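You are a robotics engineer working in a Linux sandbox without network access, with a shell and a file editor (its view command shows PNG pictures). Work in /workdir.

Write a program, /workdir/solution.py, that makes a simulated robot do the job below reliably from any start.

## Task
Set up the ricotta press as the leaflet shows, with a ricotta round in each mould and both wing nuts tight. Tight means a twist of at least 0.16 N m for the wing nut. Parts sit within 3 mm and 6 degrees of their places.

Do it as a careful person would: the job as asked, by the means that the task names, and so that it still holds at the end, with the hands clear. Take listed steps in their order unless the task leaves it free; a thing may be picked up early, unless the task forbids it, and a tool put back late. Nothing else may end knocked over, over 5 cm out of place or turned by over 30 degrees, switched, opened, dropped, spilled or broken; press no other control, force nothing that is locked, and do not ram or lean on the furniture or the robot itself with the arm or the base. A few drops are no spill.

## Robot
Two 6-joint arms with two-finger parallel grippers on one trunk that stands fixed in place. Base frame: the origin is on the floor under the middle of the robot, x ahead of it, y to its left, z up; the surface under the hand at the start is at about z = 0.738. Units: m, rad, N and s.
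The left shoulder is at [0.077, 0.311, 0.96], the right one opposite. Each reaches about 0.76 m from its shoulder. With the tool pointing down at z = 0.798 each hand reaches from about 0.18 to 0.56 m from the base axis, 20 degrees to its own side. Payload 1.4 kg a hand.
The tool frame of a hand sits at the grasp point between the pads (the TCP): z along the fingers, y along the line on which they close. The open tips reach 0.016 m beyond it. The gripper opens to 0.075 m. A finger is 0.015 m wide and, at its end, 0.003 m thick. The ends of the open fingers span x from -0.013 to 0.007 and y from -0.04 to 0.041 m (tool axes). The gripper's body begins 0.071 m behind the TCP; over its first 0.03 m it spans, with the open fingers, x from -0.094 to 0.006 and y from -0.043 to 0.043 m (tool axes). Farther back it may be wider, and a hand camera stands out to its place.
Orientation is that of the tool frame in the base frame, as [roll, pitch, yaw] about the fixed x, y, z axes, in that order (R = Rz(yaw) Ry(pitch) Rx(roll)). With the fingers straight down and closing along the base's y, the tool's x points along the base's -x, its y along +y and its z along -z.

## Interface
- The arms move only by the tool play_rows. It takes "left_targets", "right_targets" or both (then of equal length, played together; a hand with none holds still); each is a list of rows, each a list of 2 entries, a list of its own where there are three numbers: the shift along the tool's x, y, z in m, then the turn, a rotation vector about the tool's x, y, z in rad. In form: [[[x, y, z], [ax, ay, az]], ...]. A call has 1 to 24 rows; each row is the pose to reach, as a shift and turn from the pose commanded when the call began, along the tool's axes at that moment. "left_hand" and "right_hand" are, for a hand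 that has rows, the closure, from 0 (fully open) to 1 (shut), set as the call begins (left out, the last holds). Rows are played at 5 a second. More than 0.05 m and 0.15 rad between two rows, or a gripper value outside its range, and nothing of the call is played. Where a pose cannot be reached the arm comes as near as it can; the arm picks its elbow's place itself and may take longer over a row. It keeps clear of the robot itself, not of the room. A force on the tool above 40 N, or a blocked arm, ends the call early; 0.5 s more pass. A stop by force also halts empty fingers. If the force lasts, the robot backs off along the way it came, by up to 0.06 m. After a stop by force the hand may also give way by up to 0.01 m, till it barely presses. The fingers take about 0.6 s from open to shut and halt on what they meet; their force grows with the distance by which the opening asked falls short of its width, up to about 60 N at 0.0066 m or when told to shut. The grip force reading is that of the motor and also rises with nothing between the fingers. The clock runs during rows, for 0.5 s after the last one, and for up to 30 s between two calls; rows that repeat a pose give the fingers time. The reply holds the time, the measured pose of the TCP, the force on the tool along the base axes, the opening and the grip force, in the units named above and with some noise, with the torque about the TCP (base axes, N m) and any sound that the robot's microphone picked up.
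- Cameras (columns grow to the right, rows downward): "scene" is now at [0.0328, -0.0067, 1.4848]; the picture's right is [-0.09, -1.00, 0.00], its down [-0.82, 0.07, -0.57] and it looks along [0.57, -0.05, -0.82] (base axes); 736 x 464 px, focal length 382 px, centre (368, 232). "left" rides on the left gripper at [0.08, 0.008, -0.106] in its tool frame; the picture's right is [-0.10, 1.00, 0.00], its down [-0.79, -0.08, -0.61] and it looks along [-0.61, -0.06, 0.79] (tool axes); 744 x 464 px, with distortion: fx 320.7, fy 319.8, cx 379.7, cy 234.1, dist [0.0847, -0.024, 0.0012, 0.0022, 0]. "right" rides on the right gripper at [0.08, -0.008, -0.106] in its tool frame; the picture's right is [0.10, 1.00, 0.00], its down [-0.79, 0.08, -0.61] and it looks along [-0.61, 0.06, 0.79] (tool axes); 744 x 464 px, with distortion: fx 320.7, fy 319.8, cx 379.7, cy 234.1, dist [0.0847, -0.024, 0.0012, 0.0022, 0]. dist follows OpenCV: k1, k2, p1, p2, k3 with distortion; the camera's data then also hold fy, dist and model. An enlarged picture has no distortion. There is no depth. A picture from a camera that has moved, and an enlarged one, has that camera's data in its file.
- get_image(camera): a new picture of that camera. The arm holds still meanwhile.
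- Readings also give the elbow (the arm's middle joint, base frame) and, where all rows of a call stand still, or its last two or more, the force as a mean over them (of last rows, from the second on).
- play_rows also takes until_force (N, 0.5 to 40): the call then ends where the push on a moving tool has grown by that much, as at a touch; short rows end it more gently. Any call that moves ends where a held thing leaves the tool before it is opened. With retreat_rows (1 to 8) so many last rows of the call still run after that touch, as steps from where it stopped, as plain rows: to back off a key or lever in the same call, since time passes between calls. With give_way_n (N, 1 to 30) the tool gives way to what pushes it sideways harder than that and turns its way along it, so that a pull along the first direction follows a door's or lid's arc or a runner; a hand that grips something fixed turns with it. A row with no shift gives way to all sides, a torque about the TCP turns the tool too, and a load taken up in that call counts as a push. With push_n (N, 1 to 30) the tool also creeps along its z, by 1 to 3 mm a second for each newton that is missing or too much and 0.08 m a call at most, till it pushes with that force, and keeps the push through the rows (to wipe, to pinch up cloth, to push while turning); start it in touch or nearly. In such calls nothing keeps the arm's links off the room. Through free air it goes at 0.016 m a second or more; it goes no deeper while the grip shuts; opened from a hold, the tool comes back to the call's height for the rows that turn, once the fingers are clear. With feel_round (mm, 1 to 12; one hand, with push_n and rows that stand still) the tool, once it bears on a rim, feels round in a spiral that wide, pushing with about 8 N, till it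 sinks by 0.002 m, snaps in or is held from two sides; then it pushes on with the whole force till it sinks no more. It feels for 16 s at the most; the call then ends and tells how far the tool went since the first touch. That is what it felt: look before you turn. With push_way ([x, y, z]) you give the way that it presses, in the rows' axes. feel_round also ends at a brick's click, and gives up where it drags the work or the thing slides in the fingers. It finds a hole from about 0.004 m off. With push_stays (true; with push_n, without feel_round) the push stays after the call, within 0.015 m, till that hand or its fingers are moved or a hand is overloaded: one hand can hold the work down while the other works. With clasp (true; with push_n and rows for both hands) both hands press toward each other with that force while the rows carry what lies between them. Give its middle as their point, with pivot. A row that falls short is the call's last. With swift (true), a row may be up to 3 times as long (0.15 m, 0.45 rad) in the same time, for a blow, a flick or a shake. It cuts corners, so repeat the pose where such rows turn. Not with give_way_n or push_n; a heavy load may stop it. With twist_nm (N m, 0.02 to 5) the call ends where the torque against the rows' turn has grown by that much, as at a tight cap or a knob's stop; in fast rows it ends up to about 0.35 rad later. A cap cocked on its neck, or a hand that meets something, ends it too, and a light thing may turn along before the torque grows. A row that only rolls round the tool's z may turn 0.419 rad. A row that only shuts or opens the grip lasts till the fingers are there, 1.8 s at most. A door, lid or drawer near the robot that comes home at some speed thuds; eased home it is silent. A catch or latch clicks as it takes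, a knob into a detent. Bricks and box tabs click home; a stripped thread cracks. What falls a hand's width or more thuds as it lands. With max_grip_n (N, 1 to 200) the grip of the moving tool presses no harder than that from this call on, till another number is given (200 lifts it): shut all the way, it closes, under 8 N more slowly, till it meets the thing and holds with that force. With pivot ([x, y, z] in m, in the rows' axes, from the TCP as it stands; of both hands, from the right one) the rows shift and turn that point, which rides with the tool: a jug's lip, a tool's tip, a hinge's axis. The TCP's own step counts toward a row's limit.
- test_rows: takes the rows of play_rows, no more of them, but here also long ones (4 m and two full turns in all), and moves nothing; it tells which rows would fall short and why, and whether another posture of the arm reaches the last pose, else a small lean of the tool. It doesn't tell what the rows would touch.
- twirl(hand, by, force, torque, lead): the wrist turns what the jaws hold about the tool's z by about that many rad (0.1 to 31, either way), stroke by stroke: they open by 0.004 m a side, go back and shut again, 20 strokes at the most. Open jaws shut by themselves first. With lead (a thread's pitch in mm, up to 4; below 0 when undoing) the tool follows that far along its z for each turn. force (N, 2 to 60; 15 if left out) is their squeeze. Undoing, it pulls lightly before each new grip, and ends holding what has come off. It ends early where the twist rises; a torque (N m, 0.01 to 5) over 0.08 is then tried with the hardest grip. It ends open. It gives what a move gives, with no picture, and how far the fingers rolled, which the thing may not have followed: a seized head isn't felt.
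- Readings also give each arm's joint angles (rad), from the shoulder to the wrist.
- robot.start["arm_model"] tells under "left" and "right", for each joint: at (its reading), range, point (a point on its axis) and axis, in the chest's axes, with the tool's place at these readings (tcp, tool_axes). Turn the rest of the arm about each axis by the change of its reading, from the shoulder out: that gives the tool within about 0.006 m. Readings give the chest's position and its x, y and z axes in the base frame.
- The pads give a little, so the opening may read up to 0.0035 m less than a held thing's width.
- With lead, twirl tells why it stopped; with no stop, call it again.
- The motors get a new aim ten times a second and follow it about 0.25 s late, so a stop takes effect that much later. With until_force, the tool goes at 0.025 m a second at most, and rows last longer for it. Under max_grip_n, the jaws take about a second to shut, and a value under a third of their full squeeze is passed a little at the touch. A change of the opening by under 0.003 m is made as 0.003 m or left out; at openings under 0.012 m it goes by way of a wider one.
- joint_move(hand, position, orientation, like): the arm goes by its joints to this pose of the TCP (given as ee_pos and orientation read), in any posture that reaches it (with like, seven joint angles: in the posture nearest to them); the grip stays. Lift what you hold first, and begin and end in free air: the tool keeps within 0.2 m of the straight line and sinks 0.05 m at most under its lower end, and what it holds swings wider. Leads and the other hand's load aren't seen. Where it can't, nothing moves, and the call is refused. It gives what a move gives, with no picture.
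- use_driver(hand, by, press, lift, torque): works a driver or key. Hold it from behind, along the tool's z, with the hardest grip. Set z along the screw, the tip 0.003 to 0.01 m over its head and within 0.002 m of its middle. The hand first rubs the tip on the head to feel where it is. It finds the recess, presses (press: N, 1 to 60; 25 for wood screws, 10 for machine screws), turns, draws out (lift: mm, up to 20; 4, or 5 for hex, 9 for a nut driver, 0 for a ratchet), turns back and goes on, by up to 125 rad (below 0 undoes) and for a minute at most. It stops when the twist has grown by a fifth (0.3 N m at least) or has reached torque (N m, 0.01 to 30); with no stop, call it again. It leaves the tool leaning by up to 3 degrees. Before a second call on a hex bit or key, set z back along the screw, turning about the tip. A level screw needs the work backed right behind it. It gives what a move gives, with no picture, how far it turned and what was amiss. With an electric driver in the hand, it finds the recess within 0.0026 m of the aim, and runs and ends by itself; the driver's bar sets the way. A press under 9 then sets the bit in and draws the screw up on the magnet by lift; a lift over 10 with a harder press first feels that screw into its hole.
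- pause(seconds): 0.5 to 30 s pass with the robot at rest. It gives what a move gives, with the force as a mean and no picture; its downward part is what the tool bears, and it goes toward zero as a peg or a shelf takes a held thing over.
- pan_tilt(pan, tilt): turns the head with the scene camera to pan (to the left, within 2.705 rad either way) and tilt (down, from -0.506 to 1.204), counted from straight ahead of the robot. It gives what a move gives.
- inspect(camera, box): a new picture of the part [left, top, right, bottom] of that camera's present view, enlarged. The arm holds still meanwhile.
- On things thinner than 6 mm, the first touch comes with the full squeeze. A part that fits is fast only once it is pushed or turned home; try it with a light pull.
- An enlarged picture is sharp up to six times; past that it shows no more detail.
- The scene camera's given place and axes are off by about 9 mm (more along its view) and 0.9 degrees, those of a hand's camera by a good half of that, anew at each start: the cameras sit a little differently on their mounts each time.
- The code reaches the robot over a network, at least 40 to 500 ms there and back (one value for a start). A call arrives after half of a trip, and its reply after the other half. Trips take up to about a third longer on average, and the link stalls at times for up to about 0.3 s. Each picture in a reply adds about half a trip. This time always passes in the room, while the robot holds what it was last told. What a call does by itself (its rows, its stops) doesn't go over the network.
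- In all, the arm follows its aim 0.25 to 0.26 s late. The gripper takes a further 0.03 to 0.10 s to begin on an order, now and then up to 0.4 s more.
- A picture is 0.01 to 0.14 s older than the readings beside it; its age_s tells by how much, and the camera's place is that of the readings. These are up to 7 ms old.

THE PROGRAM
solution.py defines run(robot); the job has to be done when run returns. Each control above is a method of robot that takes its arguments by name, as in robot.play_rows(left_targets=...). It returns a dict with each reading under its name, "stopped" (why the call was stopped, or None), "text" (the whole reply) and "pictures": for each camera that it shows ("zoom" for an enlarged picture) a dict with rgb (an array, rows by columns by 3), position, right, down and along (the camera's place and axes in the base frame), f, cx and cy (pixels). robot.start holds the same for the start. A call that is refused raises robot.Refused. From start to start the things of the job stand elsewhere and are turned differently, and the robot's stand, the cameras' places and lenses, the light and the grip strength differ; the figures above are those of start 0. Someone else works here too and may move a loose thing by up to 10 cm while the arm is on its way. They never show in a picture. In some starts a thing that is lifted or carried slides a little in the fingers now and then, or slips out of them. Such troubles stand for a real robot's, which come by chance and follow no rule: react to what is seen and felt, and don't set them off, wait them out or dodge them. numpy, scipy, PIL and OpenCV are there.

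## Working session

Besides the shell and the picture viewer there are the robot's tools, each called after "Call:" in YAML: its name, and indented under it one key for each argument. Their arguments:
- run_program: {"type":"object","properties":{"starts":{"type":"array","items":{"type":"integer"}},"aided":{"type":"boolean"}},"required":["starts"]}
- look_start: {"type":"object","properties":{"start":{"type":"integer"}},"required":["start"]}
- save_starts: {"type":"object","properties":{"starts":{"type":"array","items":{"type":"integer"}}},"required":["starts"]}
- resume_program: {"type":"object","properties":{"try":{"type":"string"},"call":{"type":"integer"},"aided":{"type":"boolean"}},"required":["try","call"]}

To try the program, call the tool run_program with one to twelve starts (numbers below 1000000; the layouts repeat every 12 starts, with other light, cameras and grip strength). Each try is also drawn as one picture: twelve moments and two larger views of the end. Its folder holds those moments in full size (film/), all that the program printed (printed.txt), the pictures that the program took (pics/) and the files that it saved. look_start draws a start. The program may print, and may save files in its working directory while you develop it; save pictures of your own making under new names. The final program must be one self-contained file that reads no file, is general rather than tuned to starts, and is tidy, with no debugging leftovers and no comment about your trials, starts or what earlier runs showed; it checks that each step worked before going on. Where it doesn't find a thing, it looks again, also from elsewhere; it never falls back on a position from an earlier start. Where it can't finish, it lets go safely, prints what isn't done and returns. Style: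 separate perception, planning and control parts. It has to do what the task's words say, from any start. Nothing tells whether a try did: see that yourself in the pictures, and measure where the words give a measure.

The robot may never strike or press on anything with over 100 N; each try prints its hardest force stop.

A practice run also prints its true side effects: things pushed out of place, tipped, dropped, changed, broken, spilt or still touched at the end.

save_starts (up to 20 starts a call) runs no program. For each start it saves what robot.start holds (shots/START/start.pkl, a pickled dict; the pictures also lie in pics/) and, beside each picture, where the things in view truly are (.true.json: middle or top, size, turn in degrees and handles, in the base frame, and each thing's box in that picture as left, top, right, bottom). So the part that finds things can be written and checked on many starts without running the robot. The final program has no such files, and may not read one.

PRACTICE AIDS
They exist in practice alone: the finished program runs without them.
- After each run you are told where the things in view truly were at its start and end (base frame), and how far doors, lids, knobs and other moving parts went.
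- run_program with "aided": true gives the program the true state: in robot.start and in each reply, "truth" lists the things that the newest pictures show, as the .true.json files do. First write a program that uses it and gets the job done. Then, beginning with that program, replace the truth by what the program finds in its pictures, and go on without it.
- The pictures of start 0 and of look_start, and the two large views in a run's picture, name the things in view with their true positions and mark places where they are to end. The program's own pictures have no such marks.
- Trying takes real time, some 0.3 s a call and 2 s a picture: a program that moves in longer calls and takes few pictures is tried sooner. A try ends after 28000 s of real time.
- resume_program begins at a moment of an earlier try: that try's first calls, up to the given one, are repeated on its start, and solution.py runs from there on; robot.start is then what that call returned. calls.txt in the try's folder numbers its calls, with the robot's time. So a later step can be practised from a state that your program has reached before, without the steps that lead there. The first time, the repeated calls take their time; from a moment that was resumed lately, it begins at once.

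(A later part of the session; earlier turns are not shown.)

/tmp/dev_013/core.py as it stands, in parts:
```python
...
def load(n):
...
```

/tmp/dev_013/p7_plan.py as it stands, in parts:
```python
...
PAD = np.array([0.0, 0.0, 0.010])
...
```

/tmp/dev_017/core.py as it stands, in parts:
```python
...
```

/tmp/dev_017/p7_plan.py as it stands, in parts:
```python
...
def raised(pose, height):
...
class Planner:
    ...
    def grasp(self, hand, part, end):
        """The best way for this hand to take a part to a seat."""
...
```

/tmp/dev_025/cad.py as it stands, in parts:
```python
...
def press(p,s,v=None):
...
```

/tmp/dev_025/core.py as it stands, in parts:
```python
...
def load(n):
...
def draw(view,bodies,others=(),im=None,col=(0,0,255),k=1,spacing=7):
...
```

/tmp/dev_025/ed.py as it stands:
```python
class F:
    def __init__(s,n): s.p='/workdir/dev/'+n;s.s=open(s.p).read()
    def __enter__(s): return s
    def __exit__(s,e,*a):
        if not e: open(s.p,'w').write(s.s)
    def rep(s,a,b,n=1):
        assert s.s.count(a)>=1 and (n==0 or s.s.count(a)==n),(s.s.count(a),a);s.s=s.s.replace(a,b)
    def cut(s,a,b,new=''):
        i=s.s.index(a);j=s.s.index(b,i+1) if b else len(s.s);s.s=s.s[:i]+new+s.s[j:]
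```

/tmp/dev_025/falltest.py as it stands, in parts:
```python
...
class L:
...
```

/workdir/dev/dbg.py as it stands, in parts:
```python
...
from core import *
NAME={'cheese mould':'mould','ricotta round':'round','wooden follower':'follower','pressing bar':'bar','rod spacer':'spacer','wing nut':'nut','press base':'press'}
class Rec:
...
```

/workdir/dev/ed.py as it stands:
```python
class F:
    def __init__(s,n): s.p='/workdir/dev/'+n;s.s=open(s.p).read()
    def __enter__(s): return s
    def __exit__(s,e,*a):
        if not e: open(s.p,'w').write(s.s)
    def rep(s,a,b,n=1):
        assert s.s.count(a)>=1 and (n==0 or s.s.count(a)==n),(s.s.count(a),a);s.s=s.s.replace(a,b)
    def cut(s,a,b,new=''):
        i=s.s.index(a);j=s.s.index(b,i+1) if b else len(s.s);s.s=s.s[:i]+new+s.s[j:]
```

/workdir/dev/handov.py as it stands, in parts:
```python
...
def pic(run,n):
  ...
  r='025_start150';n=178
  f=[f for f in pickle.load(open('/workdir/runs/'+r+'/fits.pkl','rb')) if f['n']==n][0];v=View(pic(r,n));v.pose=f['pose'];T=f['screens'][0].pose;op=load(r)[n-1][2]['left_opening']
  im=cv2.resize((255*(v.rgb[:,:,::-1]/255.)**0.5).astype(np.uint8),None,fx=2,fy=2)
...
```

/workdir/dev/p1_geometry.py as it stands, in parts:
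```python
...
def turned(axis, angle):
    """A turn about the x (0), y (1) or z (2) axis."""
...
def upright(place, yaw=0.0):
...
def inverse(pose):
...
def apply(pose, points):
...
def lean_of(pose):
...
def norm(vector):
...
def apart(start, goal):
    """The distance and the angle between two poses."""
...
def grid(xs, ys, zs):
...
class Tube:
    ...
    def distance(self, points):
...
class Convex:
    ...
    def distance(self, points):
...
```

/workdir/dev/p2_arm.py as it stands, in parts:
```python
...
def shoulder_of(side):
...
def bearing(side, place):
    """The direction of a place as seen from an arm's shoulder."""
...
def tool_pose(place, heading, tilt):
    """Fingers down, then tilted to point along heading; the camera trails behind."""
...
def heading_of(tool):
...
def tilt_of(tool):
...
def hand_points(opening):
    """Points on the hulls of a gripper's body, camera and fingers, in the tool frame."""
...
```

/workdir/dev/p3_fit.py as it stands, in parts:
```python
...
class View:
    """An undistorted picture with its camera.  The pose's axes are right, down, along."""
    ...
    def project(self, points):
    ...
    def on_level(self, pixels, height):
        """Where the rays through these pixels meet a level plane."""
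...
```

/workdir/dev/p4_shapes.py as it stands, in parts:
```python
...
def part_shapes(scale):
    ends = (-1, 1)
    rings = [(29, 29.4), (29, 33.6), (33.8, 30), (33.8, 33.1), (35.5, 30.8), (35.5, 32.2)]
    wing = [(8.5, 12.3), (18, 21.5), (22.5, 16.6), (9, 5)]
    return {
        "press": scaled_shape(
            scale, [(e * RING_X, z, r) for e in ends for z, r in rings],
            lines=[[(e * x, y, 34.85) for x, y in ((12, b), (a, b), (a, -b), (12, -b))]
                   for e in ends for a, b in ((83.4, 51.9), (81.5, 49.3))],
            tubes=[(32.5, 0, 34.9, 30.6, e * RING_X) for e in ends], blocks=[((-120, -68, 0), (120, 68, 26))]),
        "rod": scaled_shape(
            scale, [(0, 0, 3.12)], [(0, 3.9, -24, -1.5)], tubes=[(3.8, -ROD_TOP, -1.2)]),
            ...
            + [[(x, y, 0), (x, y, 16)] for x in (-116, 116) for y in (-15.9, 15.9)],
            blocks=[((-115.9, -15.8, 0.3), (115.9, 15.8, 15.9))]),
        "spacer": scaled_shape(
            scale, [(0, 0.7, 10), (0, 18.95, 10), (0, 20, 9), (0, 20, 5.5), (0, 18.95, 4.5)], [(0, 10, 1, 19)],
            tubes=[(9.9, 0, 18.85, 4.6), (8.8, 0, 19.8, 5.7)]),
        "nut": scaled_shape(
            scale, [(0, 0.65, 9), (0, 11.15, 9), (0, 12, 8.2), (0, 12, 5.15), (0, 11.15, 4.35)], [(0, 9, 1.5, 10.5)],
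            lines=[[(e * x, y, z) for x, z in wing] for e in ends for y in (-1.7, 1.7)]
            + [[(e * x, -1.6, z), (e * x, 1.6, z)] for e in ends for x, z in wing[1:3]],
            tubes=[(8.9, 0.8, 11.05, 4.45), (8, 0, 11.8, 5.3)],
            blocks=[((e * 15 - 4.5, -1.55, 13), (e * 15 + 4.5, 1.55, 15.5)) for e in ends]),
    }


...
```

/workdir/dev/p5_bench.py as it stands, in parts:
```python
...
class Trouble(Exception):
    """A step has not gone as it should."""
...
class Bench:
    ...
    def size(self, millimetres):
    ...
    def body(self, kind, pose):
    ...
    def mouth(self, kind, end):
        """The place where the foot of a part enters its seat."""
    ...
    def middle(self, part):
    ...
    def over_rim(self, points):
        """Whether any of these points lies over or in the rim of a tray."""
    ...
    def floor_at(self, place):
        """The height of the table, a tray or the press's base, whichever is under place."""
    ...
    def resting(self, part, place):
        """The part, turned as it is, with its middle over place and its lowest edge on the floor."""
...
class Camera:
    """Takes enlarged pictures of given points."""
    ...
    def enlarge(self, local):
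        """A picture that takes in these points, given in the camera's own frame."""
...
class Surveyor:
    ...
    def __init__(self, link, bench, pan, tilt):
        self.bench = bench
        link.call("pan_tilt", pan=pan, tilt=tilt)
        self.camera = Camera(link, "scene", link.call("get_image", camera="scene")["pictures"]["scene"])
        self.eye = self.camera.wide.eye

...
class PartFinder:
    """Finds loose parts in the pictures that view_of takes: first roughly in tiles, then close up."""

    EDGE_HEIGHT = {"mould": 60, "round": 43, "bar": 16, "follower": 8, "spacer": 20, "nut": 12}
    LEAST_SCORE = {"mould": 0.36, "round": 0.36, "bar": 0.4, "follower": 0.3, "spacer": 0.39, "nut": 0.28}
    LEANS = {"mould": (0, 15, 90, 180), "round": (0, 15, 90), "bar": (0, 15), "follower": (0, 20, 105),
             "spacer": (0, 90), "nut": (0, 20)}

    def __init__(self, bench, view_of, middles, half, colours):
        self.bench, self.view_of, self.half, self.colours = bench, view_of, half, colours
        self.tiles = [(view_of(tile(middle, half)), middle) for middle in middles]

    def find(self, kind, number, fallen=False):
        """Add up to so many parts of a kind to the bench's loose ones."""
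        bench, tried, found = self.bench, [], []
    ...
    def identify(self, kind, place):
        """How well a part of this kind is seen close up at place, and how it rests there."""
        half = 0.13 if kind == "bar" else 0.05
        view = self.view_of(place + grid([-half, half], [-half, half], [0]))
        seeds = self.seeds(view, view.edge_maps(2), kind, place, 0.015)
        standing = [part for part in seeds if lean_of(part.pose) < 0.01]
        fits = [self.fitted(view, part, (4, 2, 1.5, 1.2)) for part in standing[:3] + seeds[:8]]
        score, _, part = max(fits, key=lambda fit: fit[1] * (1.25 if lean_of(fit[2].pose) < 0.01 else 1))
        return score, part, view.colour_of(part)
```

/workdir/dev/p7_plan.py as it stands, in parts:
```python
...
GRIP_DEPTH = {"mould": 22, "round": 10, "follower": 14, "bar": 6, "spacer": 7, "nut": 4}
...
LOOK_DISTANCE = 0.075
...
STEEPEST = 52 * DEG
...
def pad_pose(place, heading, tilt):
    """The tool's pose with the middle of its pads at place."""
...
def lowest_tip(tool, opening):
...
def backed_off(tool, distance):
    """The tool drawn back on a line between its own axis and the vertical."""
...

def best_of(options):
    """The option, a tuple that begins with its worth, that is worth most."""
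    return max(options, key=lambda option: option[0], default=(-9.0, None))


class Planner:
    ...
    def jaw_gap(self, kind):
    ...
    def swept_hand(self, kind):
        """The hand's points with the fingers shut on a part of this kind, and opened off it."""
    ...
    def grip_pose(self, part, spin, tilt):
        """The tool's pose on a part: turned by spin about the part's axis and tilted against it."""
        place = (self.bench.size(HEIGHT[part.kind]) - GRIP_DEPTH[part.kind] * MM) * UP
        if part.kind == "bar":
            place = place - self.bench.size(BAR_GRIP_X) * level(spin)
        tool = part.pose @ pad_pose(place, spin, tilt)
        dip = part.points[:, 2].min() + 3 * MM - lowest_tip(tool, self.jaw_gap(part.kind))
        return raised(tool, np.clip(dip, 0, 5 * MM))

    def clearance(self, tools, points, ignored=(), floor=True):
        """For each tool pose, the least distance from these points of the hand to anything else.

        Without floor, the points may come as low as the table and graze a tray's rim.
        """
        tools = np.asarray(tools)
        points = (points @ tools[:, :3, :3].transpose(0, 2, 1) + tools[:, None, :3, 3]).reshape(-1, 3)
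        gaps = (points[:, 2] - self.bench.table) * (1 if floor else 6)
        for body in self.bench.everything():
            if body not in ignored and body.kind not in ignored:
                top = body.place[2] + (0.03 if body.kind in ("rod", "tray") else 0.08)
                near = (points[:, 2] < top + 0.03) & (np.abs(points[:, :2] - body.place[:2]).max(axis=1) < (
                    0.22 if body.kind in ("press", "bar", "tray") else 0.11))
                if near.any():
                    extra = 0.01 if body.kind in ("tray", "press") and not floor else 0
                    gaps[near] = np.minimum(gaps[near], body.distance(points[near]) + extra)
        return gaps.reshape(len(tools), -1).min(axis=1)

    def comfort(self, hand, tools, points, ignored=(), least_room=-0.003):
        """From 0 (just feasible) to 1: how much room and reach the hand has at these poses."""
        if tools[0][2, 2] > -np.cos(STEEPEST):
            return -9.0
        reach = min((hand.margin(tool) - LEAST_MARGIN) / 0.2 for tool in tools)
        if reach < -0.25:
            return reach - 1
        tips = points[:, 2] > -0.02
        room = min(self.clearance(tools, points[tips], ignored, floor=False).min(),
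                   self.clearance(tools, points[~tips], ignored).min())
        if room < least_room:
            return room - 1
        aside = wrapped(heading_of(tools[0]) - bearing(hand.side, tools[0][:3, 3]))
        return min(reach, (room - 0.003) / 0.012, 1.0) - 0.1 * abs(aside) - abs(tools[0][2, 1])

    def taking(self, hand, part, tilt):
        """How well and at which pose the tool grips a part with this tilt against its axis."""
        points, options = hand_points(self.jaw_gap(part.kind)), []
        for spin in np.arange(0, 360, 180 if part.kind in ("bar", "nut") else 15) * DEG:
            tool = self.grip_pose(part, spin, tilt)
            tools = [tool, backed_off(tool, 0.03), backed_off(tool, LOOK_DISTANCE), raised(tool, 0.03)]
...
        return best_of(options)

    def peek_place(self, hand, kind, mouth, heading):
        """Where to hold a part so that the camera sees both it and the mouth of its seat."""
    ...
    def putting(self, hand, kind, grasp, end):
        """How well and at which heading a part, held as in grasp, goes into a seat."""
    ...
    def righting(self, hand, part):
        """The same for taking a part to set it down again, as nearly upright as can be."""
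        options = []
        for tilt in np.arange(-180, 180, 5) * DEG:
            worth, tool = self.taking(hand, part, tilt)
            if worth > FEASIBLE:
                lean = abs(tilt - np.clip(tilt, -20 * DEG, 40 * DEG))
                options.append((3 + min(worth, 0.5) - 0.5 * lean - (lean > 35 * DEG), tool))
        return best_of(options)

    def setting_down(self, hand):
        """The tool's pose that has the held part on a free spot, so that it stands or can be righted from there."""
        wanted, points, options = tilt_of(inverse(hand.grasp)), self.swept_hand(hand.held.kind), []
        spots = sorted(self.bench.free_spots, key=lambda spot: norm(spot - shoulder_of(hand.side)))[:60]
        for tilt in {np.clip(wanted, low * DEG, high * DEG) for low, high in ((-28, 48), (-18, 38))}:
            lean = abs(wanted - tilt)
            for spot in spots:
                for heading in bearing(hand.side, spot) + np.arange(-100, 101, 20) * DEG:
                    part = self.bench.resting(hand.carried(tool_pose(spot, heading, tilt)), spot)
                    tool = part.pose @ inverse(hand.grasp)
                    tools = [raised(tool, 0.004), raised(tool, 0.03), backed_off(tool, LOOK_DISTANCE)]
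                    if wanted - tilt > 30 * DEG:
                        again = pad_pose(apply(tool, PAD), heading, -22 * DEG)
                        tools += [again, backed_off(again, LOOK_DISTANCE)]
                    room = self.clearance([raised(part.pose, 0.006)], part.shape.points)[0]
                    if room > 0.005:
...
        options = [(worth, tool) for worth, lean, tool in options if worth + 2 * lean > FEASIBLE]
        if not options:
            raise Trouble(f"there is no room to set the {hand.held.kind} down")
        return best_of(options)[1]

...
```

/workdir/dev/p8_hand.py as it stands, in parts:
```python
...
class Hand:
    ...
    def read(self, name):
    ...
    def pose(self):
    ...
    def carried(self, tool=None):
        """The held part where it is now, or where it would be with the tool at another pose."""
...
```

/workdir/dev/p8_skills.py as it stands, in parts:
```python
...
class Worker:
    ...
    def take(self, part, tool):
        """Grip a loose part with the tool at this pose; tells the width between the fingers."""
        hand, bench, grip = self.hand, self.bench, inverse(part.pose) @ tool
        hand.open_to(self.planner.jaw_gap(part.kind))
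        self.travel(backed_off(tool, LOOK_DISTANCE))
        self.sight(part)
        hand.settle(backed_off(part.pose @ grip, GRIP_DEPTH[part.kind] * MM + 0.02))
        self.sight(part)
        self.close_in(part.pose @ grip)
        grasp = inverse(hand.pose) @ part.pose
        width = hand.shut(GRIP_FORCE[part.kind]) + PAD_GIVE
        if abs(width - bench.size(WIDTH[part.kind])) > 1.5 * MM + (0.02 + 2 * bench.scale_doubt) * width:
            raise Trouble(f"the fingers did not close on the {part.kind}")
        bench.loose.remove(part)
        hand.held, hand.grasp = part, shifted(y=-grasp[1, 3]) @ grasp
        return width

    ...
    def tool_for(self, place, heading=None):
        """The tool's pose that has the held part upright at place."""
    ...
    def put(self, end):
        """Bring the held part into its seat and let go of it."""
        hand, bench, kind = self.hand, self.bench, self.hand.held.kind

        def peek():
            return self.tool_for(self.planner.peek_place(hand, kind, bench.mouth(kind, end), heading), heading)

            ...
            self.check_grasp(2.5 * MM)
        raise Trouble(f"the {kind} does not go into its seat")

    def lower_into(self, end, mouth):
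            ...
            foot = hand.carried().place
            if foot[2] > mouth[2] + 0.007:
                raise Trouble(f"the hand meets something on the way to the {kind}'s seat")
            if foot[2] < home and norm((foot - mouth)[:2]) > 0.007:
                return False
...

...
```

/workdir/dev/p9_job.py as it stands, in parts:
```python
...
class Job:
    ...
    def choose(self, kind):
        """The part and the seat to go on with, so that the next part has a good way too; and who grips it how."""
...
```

```bash
cd /workdir && cat > /tmp/k.py <<'E'
import sys; sys.path.insert(0,'/workdir/dev')
from handov import *
a=pic('027_start173',749)['rgb'][:,:,::-1];b=pic('027_start173',802)['rgb'][:,:,::-1]
cv2.imwrite('/tmp/a.png',np.hstack([cv2.resize(a[132:332,268:468],(460,460),interpolation=cv2.INTER_CUBIC),b[:460]]))
E
python3 /tmp/k.py; cat dev/falltest.py
```

```text
import sys;sys.path.insert(0,'/workdir/dev')
from dbg import *
import glob,time
from multiprocessing import Pool
cv2.setNumThreads(1)
class L:
    def __init__(s,M,tiles): s.M=[View(p) for p in M];s.tiles=tiles
    def call(s,n,camera,box):
        w=s.M[-1];k=w.size[0]/(box[2]-box[0]);f=w.focal*k;c=(w.centre-box[:2])*k
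        for t in s.tiles:
            if abs(t.focal-f)<8 and norm(t.centre-c)<12: return {'pictures':{'zoom':dict(rgb=t.rgb,f=t.focal,cx=t.centre[0],cy=t.centre[1],position=w.eye,right=w.pose[:3,0],down=w.pose[:3,1],along=w.pose[:3,2])}}
        im=np.zeros_like(w.rgb)
        for v in [w,*s.M[:-1]]:
            a=f/v.focal;A=np.array([[a,0,c[0]-a*v.centre[0]],[0,a,c[1]-a*v.centre[1]]])
            x=cv2.warpAffine(np.ascontiguousarray(v.rgb),A,tuple(w.size),flags=cv2.INTER_CUBIC,borderMode=cv2.BORDER_REPLICATE);m=cv2.warpAffine(np.ones(v.rgb.shape[:2],np.uint8),A,tuple(w.size))>0
            if v is not w and m.sum()>100: x=np.clip(x*(im[m].mean()/x[m].mean()),0,255)
            im[m]=x[m]
        return {'pictures':{'zoom':dict(rgb=im,f=f,cx=c[0],cy=c[1],position=w.eye,right=w.pose[:3,0],down=w.pose[:3,1],along=w.pose[:3,2])}}
def job(md):
    tag=md[-3:];D=pickle.load(open('/workdir/runs/018_start%s/drops.pkl'%tag,'rb'))[-1];b=pickle.loads(D['bench']);res=[]
    M=pickle.load(open(md+'/mosaic.pkl','rb'));cam=Camera(L(M,[v for v,_ in D['tiles']]),'scene',M[-1])
    T={tuple(t['centre']):t for v,T in D['tiles'] for t in T if t['name'] in NAME}
    pr=[t for t in T.values() if t['name']=='press base'][0];off=b.press.place-(np.array([*pr['centre'][:2],pr['foot_top_z'][0]])+level(pr['yaw']*DEG+np.pi/2)*.0068)
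    last=[0];ims=[]
    def view_of(p): last[0]=cam.enlarge(apply(inverse(cam.wide.pose),p));return last[0]
    F=PartFinder(b,view_of,[np.array([.49,y,b.table+TRAY_FLOOR]) for y in(.36,0,-.36)],{});b.loose=[];real=F.identify
    def near(p): return min(T.values(),key=lambda t:norm(t['centre']+off-b.middle(p)))
    def ident(kind,place):
        sc,p,col=real(kind,place);t=near(p);d=norm(t['centre']+off-b.middle(p));ok=d<.022 and NAME[t['name']]==kind
        res.append((kind,ok,'%.2f'%sc+'[%.1f]'%norm(col-F.colours.get(kind,col))+('(%d/%d)'%(lean_of(p.pose)/DEG,t['tilt']) if ok and (t['tilt']>2 or lean_of(p.pose)>.01) else '' if ok or d>.022 else NAME[t['name']][0])))
        if (not ok or abs(lean_of(p.pose)/DEG-t['tilt'])%180>20) and sc>.28:
            c=last[0].project(b.middle(p));im=cv2.getRectSubPix(draw(last[0],[p]),(200,200),(float(c[0]),float(c[1])));cv2.putText(im,'%s %s %.2f'%(tag,kind,sc),(3,15),0,.5,(0,255,255),1);ims.append(im)
        return sc,p,col
    F.identify=ident;t0=time.time()
    for fallen in (0,1):
        for kind in F.EDGE_HEIGHT: F.find(kind,len(b.open_seats(kind))-sum(p.kind==kind for p in b.loose)+(len(sys.argv)>1),fallen)
    print(tag,flush=True,*['t',round(time.time()-t0),'missed',[(NAME[t['name']],t['tilt']) for t in T.values() if t['centre'][2]>.5 and t is not pr and not any(near(p) is t and p.kind==NAME[t['name']] for p in b.loose)]])
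    return res,ims
out=Pool(2).map(job,[os.path.dirname(f) for f in sorted(glob.glob('/workdir/runs/*/mosaic.pkl'))]);res=sum((o[0] for o in out),[]);ims=sum((o[1] for o in out),[])
for k in HEIGHT:
    for ok in (1,0): print(k,'TRUE' if ok else 'false',' '.join(sorted([r[2] for r in res if r[0]==k and r[1]==ok],reverse=True)[:14]))
if ims:
    while len(ims)%7: ims.append(ims[0]*0)
    cv2.imwrite('/tmp/s.png',np.vstack([np.hstack(ims[i:i+7]) for i in range(0,min(len(ims),21),7)]))
```

View /tmp/a.png

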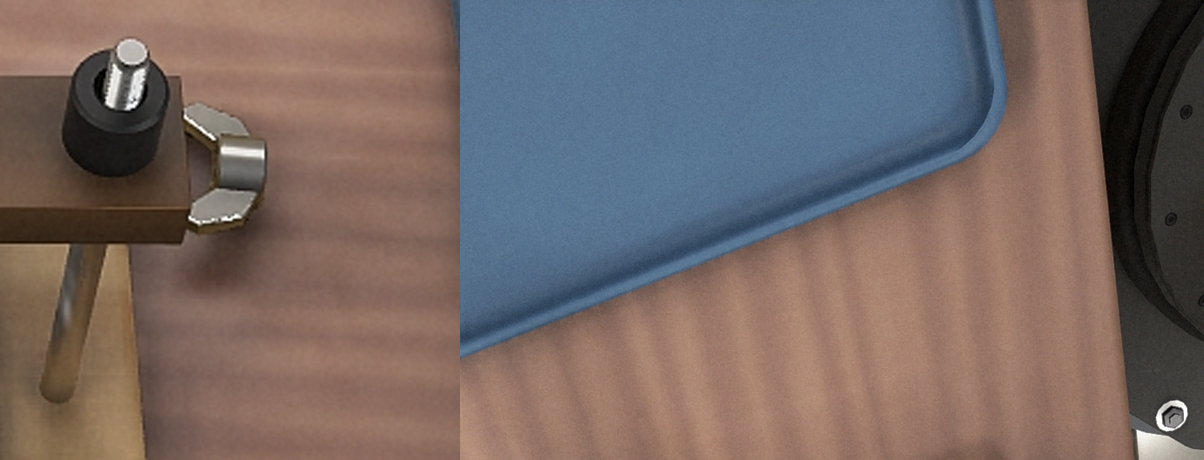

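```bash
cd /workdir/dev && python3 - <<'E'
from ed import F
with F('p7_plan.py') as f:
    f.rep('''            tool = self.grip_pose(part, spin, tilt)
            tools = [tool, backed_off(tool, 0.03), backed_off(tool, LOOK_DISTANCE), raised(tool, 0.03)]
            options.append((self.comfort(hand, tools, points, [part]), tool))
''','''            tool = self.grip_pose(part, spin, tilt)
            rise = self.rise_over_rim(tool, self.jaw_gap(part.kind))
            tool = raised(tool, min(rise, 5 * MM))
            tools = [tool, backed_off(tool, 0.03), backed_off(tool, LOOK_DISTANCE), raised(tool, 0.03)]
            options.append((self.comfort(hand, tools, points, [part]) - rise / 0.01, tool))
''')
    f.rep('''    def clearance(self, tools, points, ignored''','''    def rise_over_rim(self, tool, opening):
        """How much higher the tool has to be so that the closing fingers do not catch a tray's rim."""
        dip = self.bench.table + TRAY_RIM + 2 * MM - lowest_tip(tool, opening)
        tips = apply(tool, grid([-0.004, 0.006], np.linspace(-opening / 2, opening / 2, 9), [TIP_REACH]))
        return dip if dip > 0 and self.bench.over_rim(tips) else 0.0

    def clearance(self, tools, points, ignored''')
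E
cat > /tmp/plan3.py <<'E'
import sys; sys.path.insert(0,'/workdir/dev')
from core import *
import glob
for d in sorted(glob.glob('/workdir/runs/026_*/')):
    job=pickle.load(open(sorted(glob.glob(d+'/ck_*ready.pkl'),key=lambda p:int(p.split('ck_')[1].split('_')[0]))[0],'rb'));b=job.bench;P=job.planner;out=[]
    for p in b.loose:
        if p.kind in ('bar','spacer','nut'):
            t=P.grip_pose(p,0,.2);o=P.jaw_gap(p.kind);tips=apply(t,grid([-.004,.006],np.linspace(-o/2,o/2,9),[TIP_REACH]));tips[:,2]=b.table+.0119
            out.append('%s%d(%d)'%(p.kind[0],1e3*P.rise_over_rim(t,o),1e3*min(s.distance(apply(inverse(x.pose),tips)).min() for x in b.trays for s in x.shape.solids[1:])))
    print(d[-4:],*out)
E
python3 /tmp/plan3.py;  /tmp/S 027_start179 640 800 130 | head -30
```

```text
156/ b0(12) s0(15) s0(16) n0(29) n0(28)
157/ b0(6) s0(12) s0(13) n0(27) n0(27)
158/ b0(10) s0(14) s0(14) n0(29) n0(25)
159/ b0(5) s0(11) s0(11) n0(26) n0(26)
160/ b0(11) s0(17) s0(17) n0(32) n0(30)
161/ b0(8) s0(13) s0(13) n0(26) n0(26)
162/ b0(7) s0(11) s0(10) n0(26) n0(26)
163/ b0(11) s0(16) s0(15) n0(30) n0(27)
164/ b0(8) s0(12) s0(12) n0(27) n0(26)
165/ b0(8) s0(13) s0(13) n0(26) n0(28)
166/ b0(9) s0(13) s0(13) n0(27) n0(27)
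167/ b0(10) s0(13) s0(13) n0(29) n0(23)
 642 sink foot-mouth [-0.2 0.4 -55.5] z/s 123.4 strain [0.2 0.6 -10.2] F [1. 0.7 4.5]
 642 >> release 0
 647 judge bar seated [0.9 0.1 124. ] 0 true [([-1.0, 7.0, 124.0], 0)]
 647 choose right [551. -468. 742.] lean 0 end 1 [-15. 15.]
 657 close_in [-0.3 0.4 -0.5] strain [-2.2 2.4 -11.5]
 659 took spacer width 21.2 expected 21.7 true [(22.0)] grasp [4.3 0. 24.5 -21.4 -163.7 2.9]
 662 INJECT spacer
 663 TROUBLE injected drop of the spacer ['work', 'install', 'fetch', 'drop']
 678 parts ['s', 's', 'n', 'n'] 2 275
 678 choose right [581. -475. 742.] lean 0 end 1 [-75. 25.]
 687 close_in [0. 0.8 2.2] strain [-0.4 -0.3 -1.3]
 689 TROUBLE the fingers did not close on the spacer ['work', 'install', 'fetch', 'take']
 703 parts ['s', 's', 'n', 'n'] 2 285
 703 choose right [578. -476. 742.] lean 0 end 1 [-60. 20.]
 715 close_in [-1.2 -0.3 -0.9] strain [-4.3 -1. -11.4]
 717 TROUBLE the fingers did not close on the spacer ['work', 'install', 'fetch', 'take']
 730 parts ['s', 's', 'n', 'n'] 2 272
 730 choose right [573. -449. 742.] lean 0 end 1 [-75. 20.]
 739 close_in [-0.9 0.9 2.2] strain [-2.3 -2.8 -5.4]
 741 TROUBLE the fingers did not close on the spacer ['work', 'install', 'fetch', 'take']
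 755 parts ['s', 's', 'n', 'n'] 2 285
 755 choose right [566. -451. 742.] lean 0 end 1 [-75. 15.]
 764 close_in [0.2 1.2 1.2] strain [-2.4 -2.4 -6. ]
 766 TROUBLE the fingers did not close on the spacer ['work', 'install', 'fetch', 'take']
 780 parts ['s', 's', 'n', 'n'] 2 270
 780 choose right [563. -451. 742.] lean 0 end 1 [-60. 15.]
 789 close_in [-1.3 0.4 1.2] strain [-3.3 -1.9 -7.2]
 791 TROUBLE the fingers did not close on the spacer ['work', 'install', 'fetch', 'take']
```

```bash
cd /workdir/dev && python3 - <<'E'
from core import *
import glob
for f in sorted(glob.glob('/workdir/runs/018*/drops.pkl')):
    D=pickle.load(open(f,'rb'))
    print(f[-13:-10],sorted({(t['name'].split()[-1],t['tilt']) for d in D for v,T in d['tiles'] for t in T if t.get('tilt',0)>5}))
E
ls /workdir/runs/*/mosaic.pkl; (time python3 falltest.py) 2>&1 | cut -c1-220 | grep -v "^mould\|^round\|^bar\|^foll\|^spacer\|^user\|^sys"
```

```text
120 [('mould', 90), ('round', 90), ('spacer', 90)]
121 [('bar', 158), ('follower', 26), ('mould', 90), ('nut', 90)]
122 [('bar', 180), ('follower', 109), ('follower', 114), ('round', 90), ('spacer', 90)]
123 [('mould', 90), ('nut', 90), ('spacer', 90)]
124 [('follower', 94), ('mould', 90), ('nut', 59), ('spacer', 90)]
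127 [('bar', 172), ('nut', 90), ('round', 90), ('spacer', 90)]
/workdir/runs/019_start120/mosaic.pkl
/workdir/runs/020_start121/mosaic.pkl
/workdir/runs/021_start122/mosaic.pkl
/workdir/runs/022_start123/mosaic.pkl
/workdir/runs/023_start124/mosaic.pkl
multiprocessing.pool.RemoteTraceback: 
"""
Traceback (most recent call last):
  File "/workdir/dev/falltest.py", line 26, in job
    F=PartFinder(b,view_of,[np.array([.49,y,b.table+TRAY_FLOOR]) for y in(.36,0,-.36)],{});b.loose=[];real=F.identify
TypeError: PartFinder.__init__() missing 1 required positional argument: 'colours'
"""

The above exception was the direct cause of the following exception:

Traceback (most recent call last):
  File "/workdir/dev/falltest.py", line 39, in <module>
    out=Pool(2).map(job,[os.path.dirname(f) for f in sorted(glob.glob('/workdir/runs/*/mosaic.pkl'))]);res=sum((o[0] for o in out),[]);ims=sum((o[1] for o in out),[])
TypeError: PartFinder.__init__() missing 1 required positional argument: 'colours'

real	0m0.417s
```

```bash
cd /workdir/dev && python3 - <<'E'
from ed import F
with F('falltest.py') as f:
    f.rep("for y in(.36,0,-.36)],{})","for y in(.36,0,-.36)],.24,{});b.shapes=part_shapes(b.scale)")
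with F('p5_bench.py') as f:
    f.rep('"nut": (0, 20)}','"nut": (0, 20, 90)}')
with F('p7_plan.py') as f:
    f.rep('''def best_of(options):''','''def is_taken_endwise(part):
    """A nut on its side offers the fingers nothing but the two faces of its hub."""
    return part.kind == "nut" and lean_of(part.pose) > 45 * DEG


def best_of(options):''')
    f.rep('''        self.bench = bench

    def jaw_gap''','''        self.bench, self.snags = bench, []

    def grip_width(self, part):
        return self.bench.size((HEIGHT if is_taken_endwise(part) else WIDTH)[part.kind])

    def jaw_gap''')
    f.rep('''        place = (self.bench.size(HEIGHT[part.kind]) - GRIP_DEPTH[part.kind] * MM) * UP
''','''        if is_taken_endwise(part):
            x, y, z = part.pose[:3, 2]
            hub = upright(self.bench.middle(part), np.arctan2(-x, y)) @ turned(0, np.arcsin(z))
            return hub @ pad_pose(self.bench.size(9) * UP, spin, tilt)
        place = (self.bench.size(HEIGHT[part.kind]) - GRIP_DEPTH[part.kind] * MM) * UP
''')
    f.rep('''        """From 0 (just feasible) to 1: how much room and reach the hand has at these poses."""
''','''        """From 0 (just feasible) to 1: how much room and reach the hand has at these poses.

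        It is less near a snag, that is, a pose at which a step has failed.
        """
''')
    f.rep('''        return min(reach, (room - 0.003) / 0.012, 1.0) - 0.1 * abs(aside) - abs(tools[0][2, 1])
''','''        worth = min(reach, (room - 0.003) / 0.012, 1.0) - 0.1 * abs(aside) - abs(tools[0][2, 1])
        snags = sum(np.all(np.less(apart(snag, tools[0]), (0.04, 20 * DEG))) for snag in self.snags)
        return min(worth, worth * 0.6 ** snags)
''')
    f.cut('''    def setting_down(self, hand):''','''        options = [(worth, tool) for worth, lean, tool''','''    def setting_down(self, hand):
        """The tool's pose that has the held part on a free spot, so that it stands or can be righted from there."""
        wanted, roll, points, options = tilt_of(inverse(hand.grasp)), 0.0, self.swept_hand(hand.held.kind), []
        if is_taken_endwise(hand.held):
            wanted, roll, points = 0.0, np.sign(hand.grasp[1, 2]) * (STEEPEST - DEG), hand_points(hand.opening)
        spots = sorted(self.bench.free_spots, key=lambda spot: norm(spot - shoulder_of(hand.side)))[:60]
        for tilt in {np.clip(wanted, low * DEG, high * DEG) for low, high in ((-28, 48), (-18, 38))}:
            lean = abs(wanted - tilt)
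            for spot in spots:
                for heading in bearing(hand.side, spot) + np.arange(-100, 101, 20) * DEG:
                    part = self.bench.resting(hand.carried(tool_pose(spot, heading, tilt) @ turned(0, -roll)), spot)
                    tool = part.pose @ inverse(hand.grasp)
                    tools = [raised(tool, 0.004), raised(tool, 0.03), backed_off(tool, LOOK_DISTANCE)]
                    if wanted - tilt > 30 * DEG:
                        again = pad_pose(apply(tool, PAD), heading, -22 * DEG)
                        tools += [again, backed_off(again, LOOK_DISTANCE)]
                    room = self.clearance([raised(part.pose, 0.006)], part.shape.points)[0]
                    if room > 0.005:
                        options.append((self.comfort(hand, tools, points) - 2 * lean, lean, tool))
''')
    f.rep('''                lean = abs(tilt - np.clip(tilt, -20 * DEG, 40 * DEG))
''','''                lean = abs(tilt if is_taken_endwise(part) else tilt - np.clip(tilt, -20 * DEG, 40 * DEG))
''')
with F('p8_skills.py') as f:
    f.rep('''        if abs(width - bench.size(WIDTH[part.kind])) > 1.5 * MM + (0.02 + 2 * bench.scale_doubt) * width:
''','''        if abs(width - self.planner.grip_width(part)) > 1.5 * MM + (0.02 + 2 * bench.scale_doubt) * width:
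            self.planner.snags.append(hand.pose)
''')
    f.rep('''            if foot[2] > mouth[2] + 0.007:
''','''            if foot[2] > mouth[2] + 0.007:
                self.planner.snags.append(hand.pose)
''')
    f.rep('''        raise Trouble(f"the {kind} does not go into its seat")''','''        self.planner.snags.append(self.tool_for(mouth))
        raise Trouble(f"the {kind} does not go into its seat")''')
E
(time python3 falltest.py) 2>&1 | cut -c1-220 | grep -v "^round\|^bar\|^foll\|^spacer\|^user\|^sys"
cat > /tmp/nn.py <<'E'
import sys,glob,time; sys.path.insert(0,'/workdir/dev')
from core import *
job=pickle.load(open(glob.glob('/workdir/runs/026_start156/ck_*spacer.pkl')[0],'rb'));b=job.bench;P=job.planner
nut=[p for p in b.loose if p.kind=='nut'][0];b.loose=[nut];p0=nut.place
def d(T): return np.round(T[:3,3]*1e3).tolist(),round(heading_of(T)/DEG),round(tilt_of(T)/DEG),round(np.arcsin(T[2,1])/DEG)
for yaw,lean in ((0,90),(60,90),(130,90),(200,127),(290,60)):
    nut.pose=b.resting(b.body('nut',turned(2,yaw*DEG)@turned(0,lean*DEG)),p0).pose;b.loose=[nut];t=time.time()
    part,end,w,tool=job.choose('nut');h=w.hand;h.held=part;h.grasp=inverse(tool)@part.pose;b.loose=[];h.link.readings[h.side+'_opening']=.011
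    T=P.setting_down(h);print(h.side,d(tool),round((lowest_tip(tool,.03)-b.table)*1e3),d(T),'lean',round(lean_of(T@h.grasp)/DEG),round((lowest_tip(T,.017)-b.floor_at(T[:3,3]))*1e3),P.putting(h,'nut',h.grasp,1)[0],round(time.time()-t));h.held=None
E
python3 /tmp/nn.py
```

```text
120 t 11 missed [('spacer', 0), ('nut', 0)]
121 t 27 missed [('nut', 90)]
122 t 17 missed []
123 t 20 missed []
124 t 21 missed [('nut', 59)]
mould TRUE 0.67[0.2](90/90) 0.61[0.0] 0.60[0.5](90/90) 0.57[0.0] 0.56[0.0] 0.50[0.0](91/90) 0.49[0.5](90/90) 0.49[0.0] 0.48[0.0] 0.40[0.6](89/90) 0.24[0.0](89/0)
mould false 0.35[0.4] 0.18[0.6] 0.17[0.4] 0.16[0.2] 0.16[0.1] 0.13[0.5] 0.13[0.3] 0.04[0.6] -0.05[0.7]f
nut TRUE 0.49[0.0] 0.46[0.0] 0.44[0.1] 0.44[0.0] 0.38[0.0] 0.34[0.0] 0.16[0.4](32/59)
nut false 0.46[1.1]s 0.23[0.4] 0.23[0.4] 0.23[0.4] 0.23[0.4] 0.23[0.4] 0.23[0.4] 0.22[0.5] 0.22[0.5] 0.22[0.5] 0.22[0.5] 0.21[0.3] 0.21[0.3] 0.21[0.2]

real	0m49.780sTraceback (most recent call last):
  File "/tmp/nn.py", line 8, in <module>
    part,end,w,tool=job.choose('nut');h=w.hand;h.held=part;h.grasp=inverse(tool)@part.pose;b.loose=[];h.link.readings[h.side+'_opening']=.011
                    ~~~~~~~~~~^^^^^^^
  File "/workdir/dev/p9_job.py", line 90, in choose
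    options = {(part, end): best_of((*self.planner.fetching(each.hand, part, end), each) for each in self.workers)
                            ~~~~~~~^^^^^^^^^^^^^^^^^^^^^^^^^^^^^^^^^^^^^^^^^^^^^^^^^^^^^^^^^^^^^^^^^^^^^^^^^^^^^^^
  File "/workdir/dev/p7_plan.py", line 48, in best_of
    return max(options, key=lambda option: option[0], default=(-9.0, None))
  File "/workdir/dev/p9_job.py", line 90, in <genexpr>
    options = {(part, end): best_of((*self.planner.fetching(each.hand, part, end), each) for each in self.workers)
                                      ~~~~~~~~~~~~~~~~~~~~~^^^^^^^^^^^^^^^^^^^^^^
  File "/workdir/dev/p7_plan.py", line 156, in fetching
    worth, tool = self.taking(hand, part, tilt)
                  ~~~~~~~~~~~^^^^^^^^^^^^^^^^^^
  File "/workdir/dev/p7_plan.py", line 130, in taking
    options.append((self.comfort(hand, tools, points, [part]) - rise / 0.01, tool))
                    ~~~~~~~~~~~~^^^^^^^^^^^^^^^^^^^^^^^^^^^^^
  File "/workdir/dev/p7_plan.py", line 119, in comfort
    snags = sum(np.all(np.less(apart(snag, tools[0]), (0.04, 20 * DEG))) for snag in self.snags)
                                                                                     ^^^^^^^^^^
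AttributeError: 'Planner' object has no attribute 'snags'
```

```bash
cd /workdir/dev && echo "Planner.snags=[]" >> core.py && python3 /tmp/nn.py 2>&1 | tail -8
```

```text
right ([459.0, -404.0, 770.0], 0, 0, 0) 15 ([329.0, -511.0, 760.0], -41, 0, -51) lean 39 4 -9.0 1
right ([459.0, -404.0, 770.0], 60, 0, 0) 15 ([329.0, -511.0, 760.0], -41, 0, -51) lean 39 4 -9.0 1
right ([459.0, -404.0, 770.0], -50, 0, 0) 15 ([404.0, -215.0, 760.0], 16, 0, 51) lean 39 4 -9.0 1
right ([455.0, -394.0, 768.0], 20, 0, -37) 6 ([404.0, -215.0, 760.0], 16, 0, 51) lean 39 4 -9.0 1
right ([465.0, -396.0, 768.0], -70, 35, -30) 6 ([332.0, -515.0, 759.0], -41, 0, -51) lean 39 3 -9.0 1
```

View /tmp/s.png

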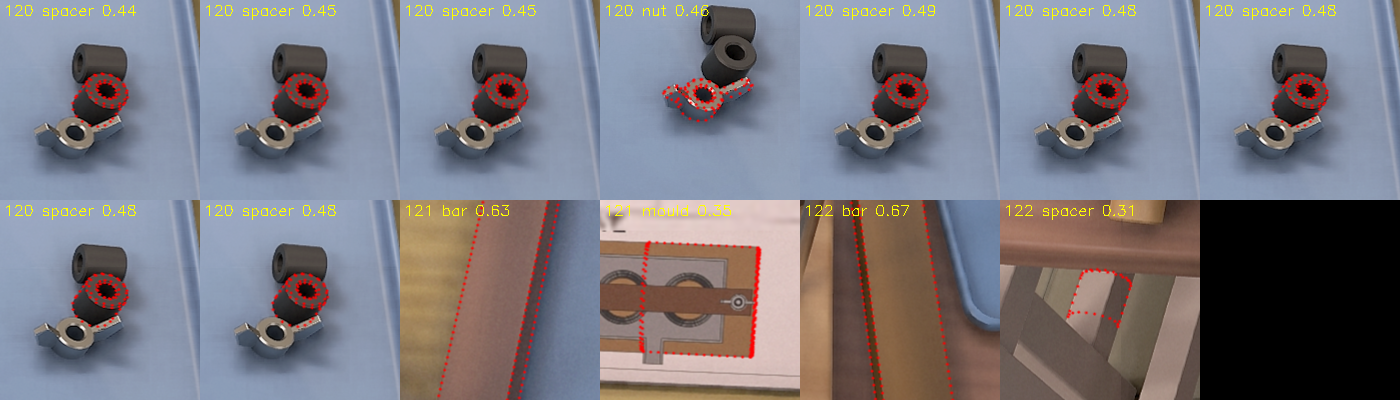

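```bash
cd /workdir/dev && cat > /tmp/ns.py <<'E'
import sys,glob; sys.path.insert(0,'/workdir/dev')
src=open('/workdir/dev/falltest.py').read().split('def job')[0];exec(src)
from handov import pic
ims=[]
def show(F,v,place,tag):
    sc,p,col=F.identify('nut',place);c=v().project(F.bench.middle(p));im=cv2.getRectSubPix(draw(v(),[p],k=2,spacing=4),(400,400),(float(2*c[0]),float(2*c[1])));cv2.putText(im,'%s %.2f %d'%(tag,sc,lean_of(p.pose)/DEG),(3,15),0,.5,(0,255,255),1);ims.append(im);print(tag,sc,lean_of(p.pose)/DEG)
for tag,md in (('121','020'),('123','022'),('124','023')):
    D=pickle.load(open('/workdir/runs/018_start%s/drops.pkl'%tag,'rb'))[-1];b=pickle.loads(D['bench']);b.shapes=part_shapes(b.scale);b.loose=[]
    M=pickle.load(open('/workdir/runs/%s_start%s/mosaic.pkl'%(md,tag),'rb'));cam=Camera(L(M,[v for v,_ in D['tiles']]),'scene',M[-1]);last=[0]
    T={tuple(t['centre']):t for v,T in D['tiles'] for t in T if t['name'] in NAME}
    pr=[t for t in T.values() if t['name']=='press base'][0];off=b.press.place-(np.array([*pr['centre'][:2],pr['foot_top_z'][0]]))
    def view_of(p): last[0]=cam.enlarge(apply(inverse(cam.wide.pose),p));return last[0]
    for t in T.values():
        if t['name']=='wing nut' and t['tilt']>40: print(t['centre']);show(PartFinder(b,view_of,[],.24,{}),lambda:last[0],t['centre']+off,tag)
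job=pickle.load(open(sorted(glob.glob('/workdir/runs/027_start173/ck_7*ready.pkl'))[-1],'rb'));b=job.bench;b.shapes=part_shapes(b.scale);v=View(pic('027_start173',749))
show(PartFinder(b,lambda p:v,[],.24,{}),lambda:v,v.on_level([370,203],b.table+.009)[0],'173')
cv2.imwrite('/tmp/s.png',np.hstack(ims))
E
python3 /tmp/ns.py
```

```text
[0.341, -0.309, 0.75]
121 0.22789026663350428 87.64002256977864
[0.464, -0.305, 0.011]Traceback (most recent call last):
  File "/tmp/ns.py", line 14, in <module>
    if t['name']=='wing nut' and t['tilt']>40: print(t['centre']);show(PartFinder(b,view_of,[],.24,{}),lambda:last[0],t['centre']+off,tag)
                                                                  ~~~~^^^^^^^^^^^^^^^^^^^^^^^^^^^^^^^^^^^^^^^^^^^^^^^^^^^^^^^^^^^^^^^^^^^^
  File "/tmp/ns.py", line 6, in show
    sc,p,col=F.identify('nut',place);c=v().project(F.bench.middle(p));im=cv2.getRectSubPix(draw(v(),[p],k=2,spacing=4),(400,400),(float(2*c[0]),float(2*c[1])));cv2.putText(im,'%s %.2f %d'%(tag,sc,lean_of(p.pose)/DEG),(3,15),0,.5,(0,255,255),1);ims.append(im);print(tag,sc,lean_of(p.pose)/DEG)
             ~~~~~~~~~~^^^^^^^^^^^^^
  File "/workdir/dev/p5_bench.py", line 324, in identify
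    score, _, part = max(fits, key=lambda fit: fit[1] * (1.25 if lean_of(fit[2].pose) < 0.01 else 1))
                     ~~~^^^^^^^^^^^^^^^^^^^^^^^^^^^^^^^^^^^^^^^^^^^^^^^^^^^^^^^^^^^^^^^^^^^^^^^^^^^^^
ValueError: max() iterable argument is empty
```

View /tmp/s.png

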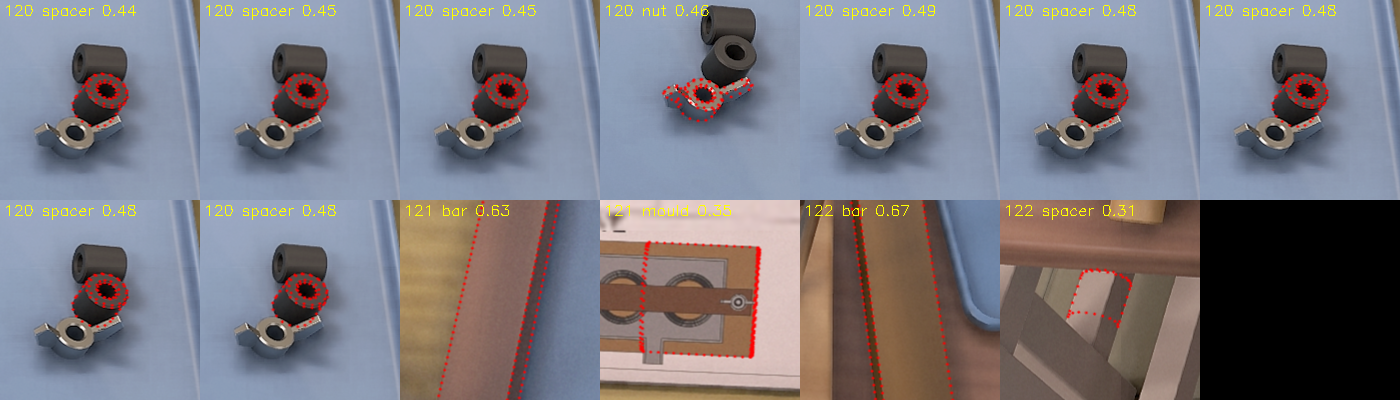

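```bash
cd /workdir/dev && python3 - <<'E'
from ed import F
with F('p5_bench.py') as f:
    f.rep('''        standing = [part for part in seeds if lean_of(part.pose) < 0.01]
''','''        standing = [part for part in seeds if lean_of(part.pose) < 0.01] or [self.bench.body(kind, upright(place))]
''')
E
sed -i "s/and t\['tilt'\]>40:/and t['tilt']>40 and t['centre'][2]>.5:/" /tmp/ns.py; python3 /tmp/ns.py
```

```text
[0.341, -0.309, 0.75]
121 0.22789026663350428 87.64002256977864
[0.408, -0.127, 0.77]
124 0.15521511186710485 30.343955249748753
173 0.16014782766645327 86.32927147132366
```

View /tmp/s.png

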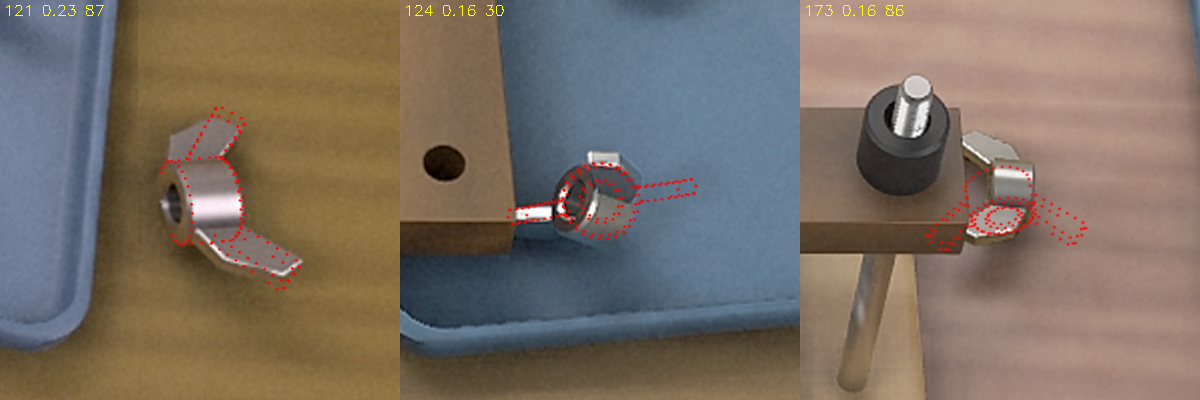

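```bash
cd /workdir/dev && sed -i 's/wing = \[(8.5, 12.3), (18, 21.5), (22.5, 16.6), (9, 5)\]/wing = [(8.5, 12.3), (18, 21.5), (22.5, 16.6), (17.5, 6), (9, 2.5)]/; s/for x, z in wing\[1:3\]\]/for x, z in wing[1:4]]/' p4_shapes.py && sed -i 's/k=2,spacing=4),(400,400),(float(2\*c\[0\]),float(2\*c\[1\]))/k=4,spacing=3),(460,460),(float(4*c[0]),float(4*c[1]))/' /tmp/ns.py && python3 /tmp/ns.py
```

```text
[0.341, -0.309, 0.75]
121 0.3509098192047479 86.10872609788598
[0.408, -0.127, 0.77]
124 0.1378366244732206 28.152881596006402
173 0.22231461783584708 94.96703405281242
```

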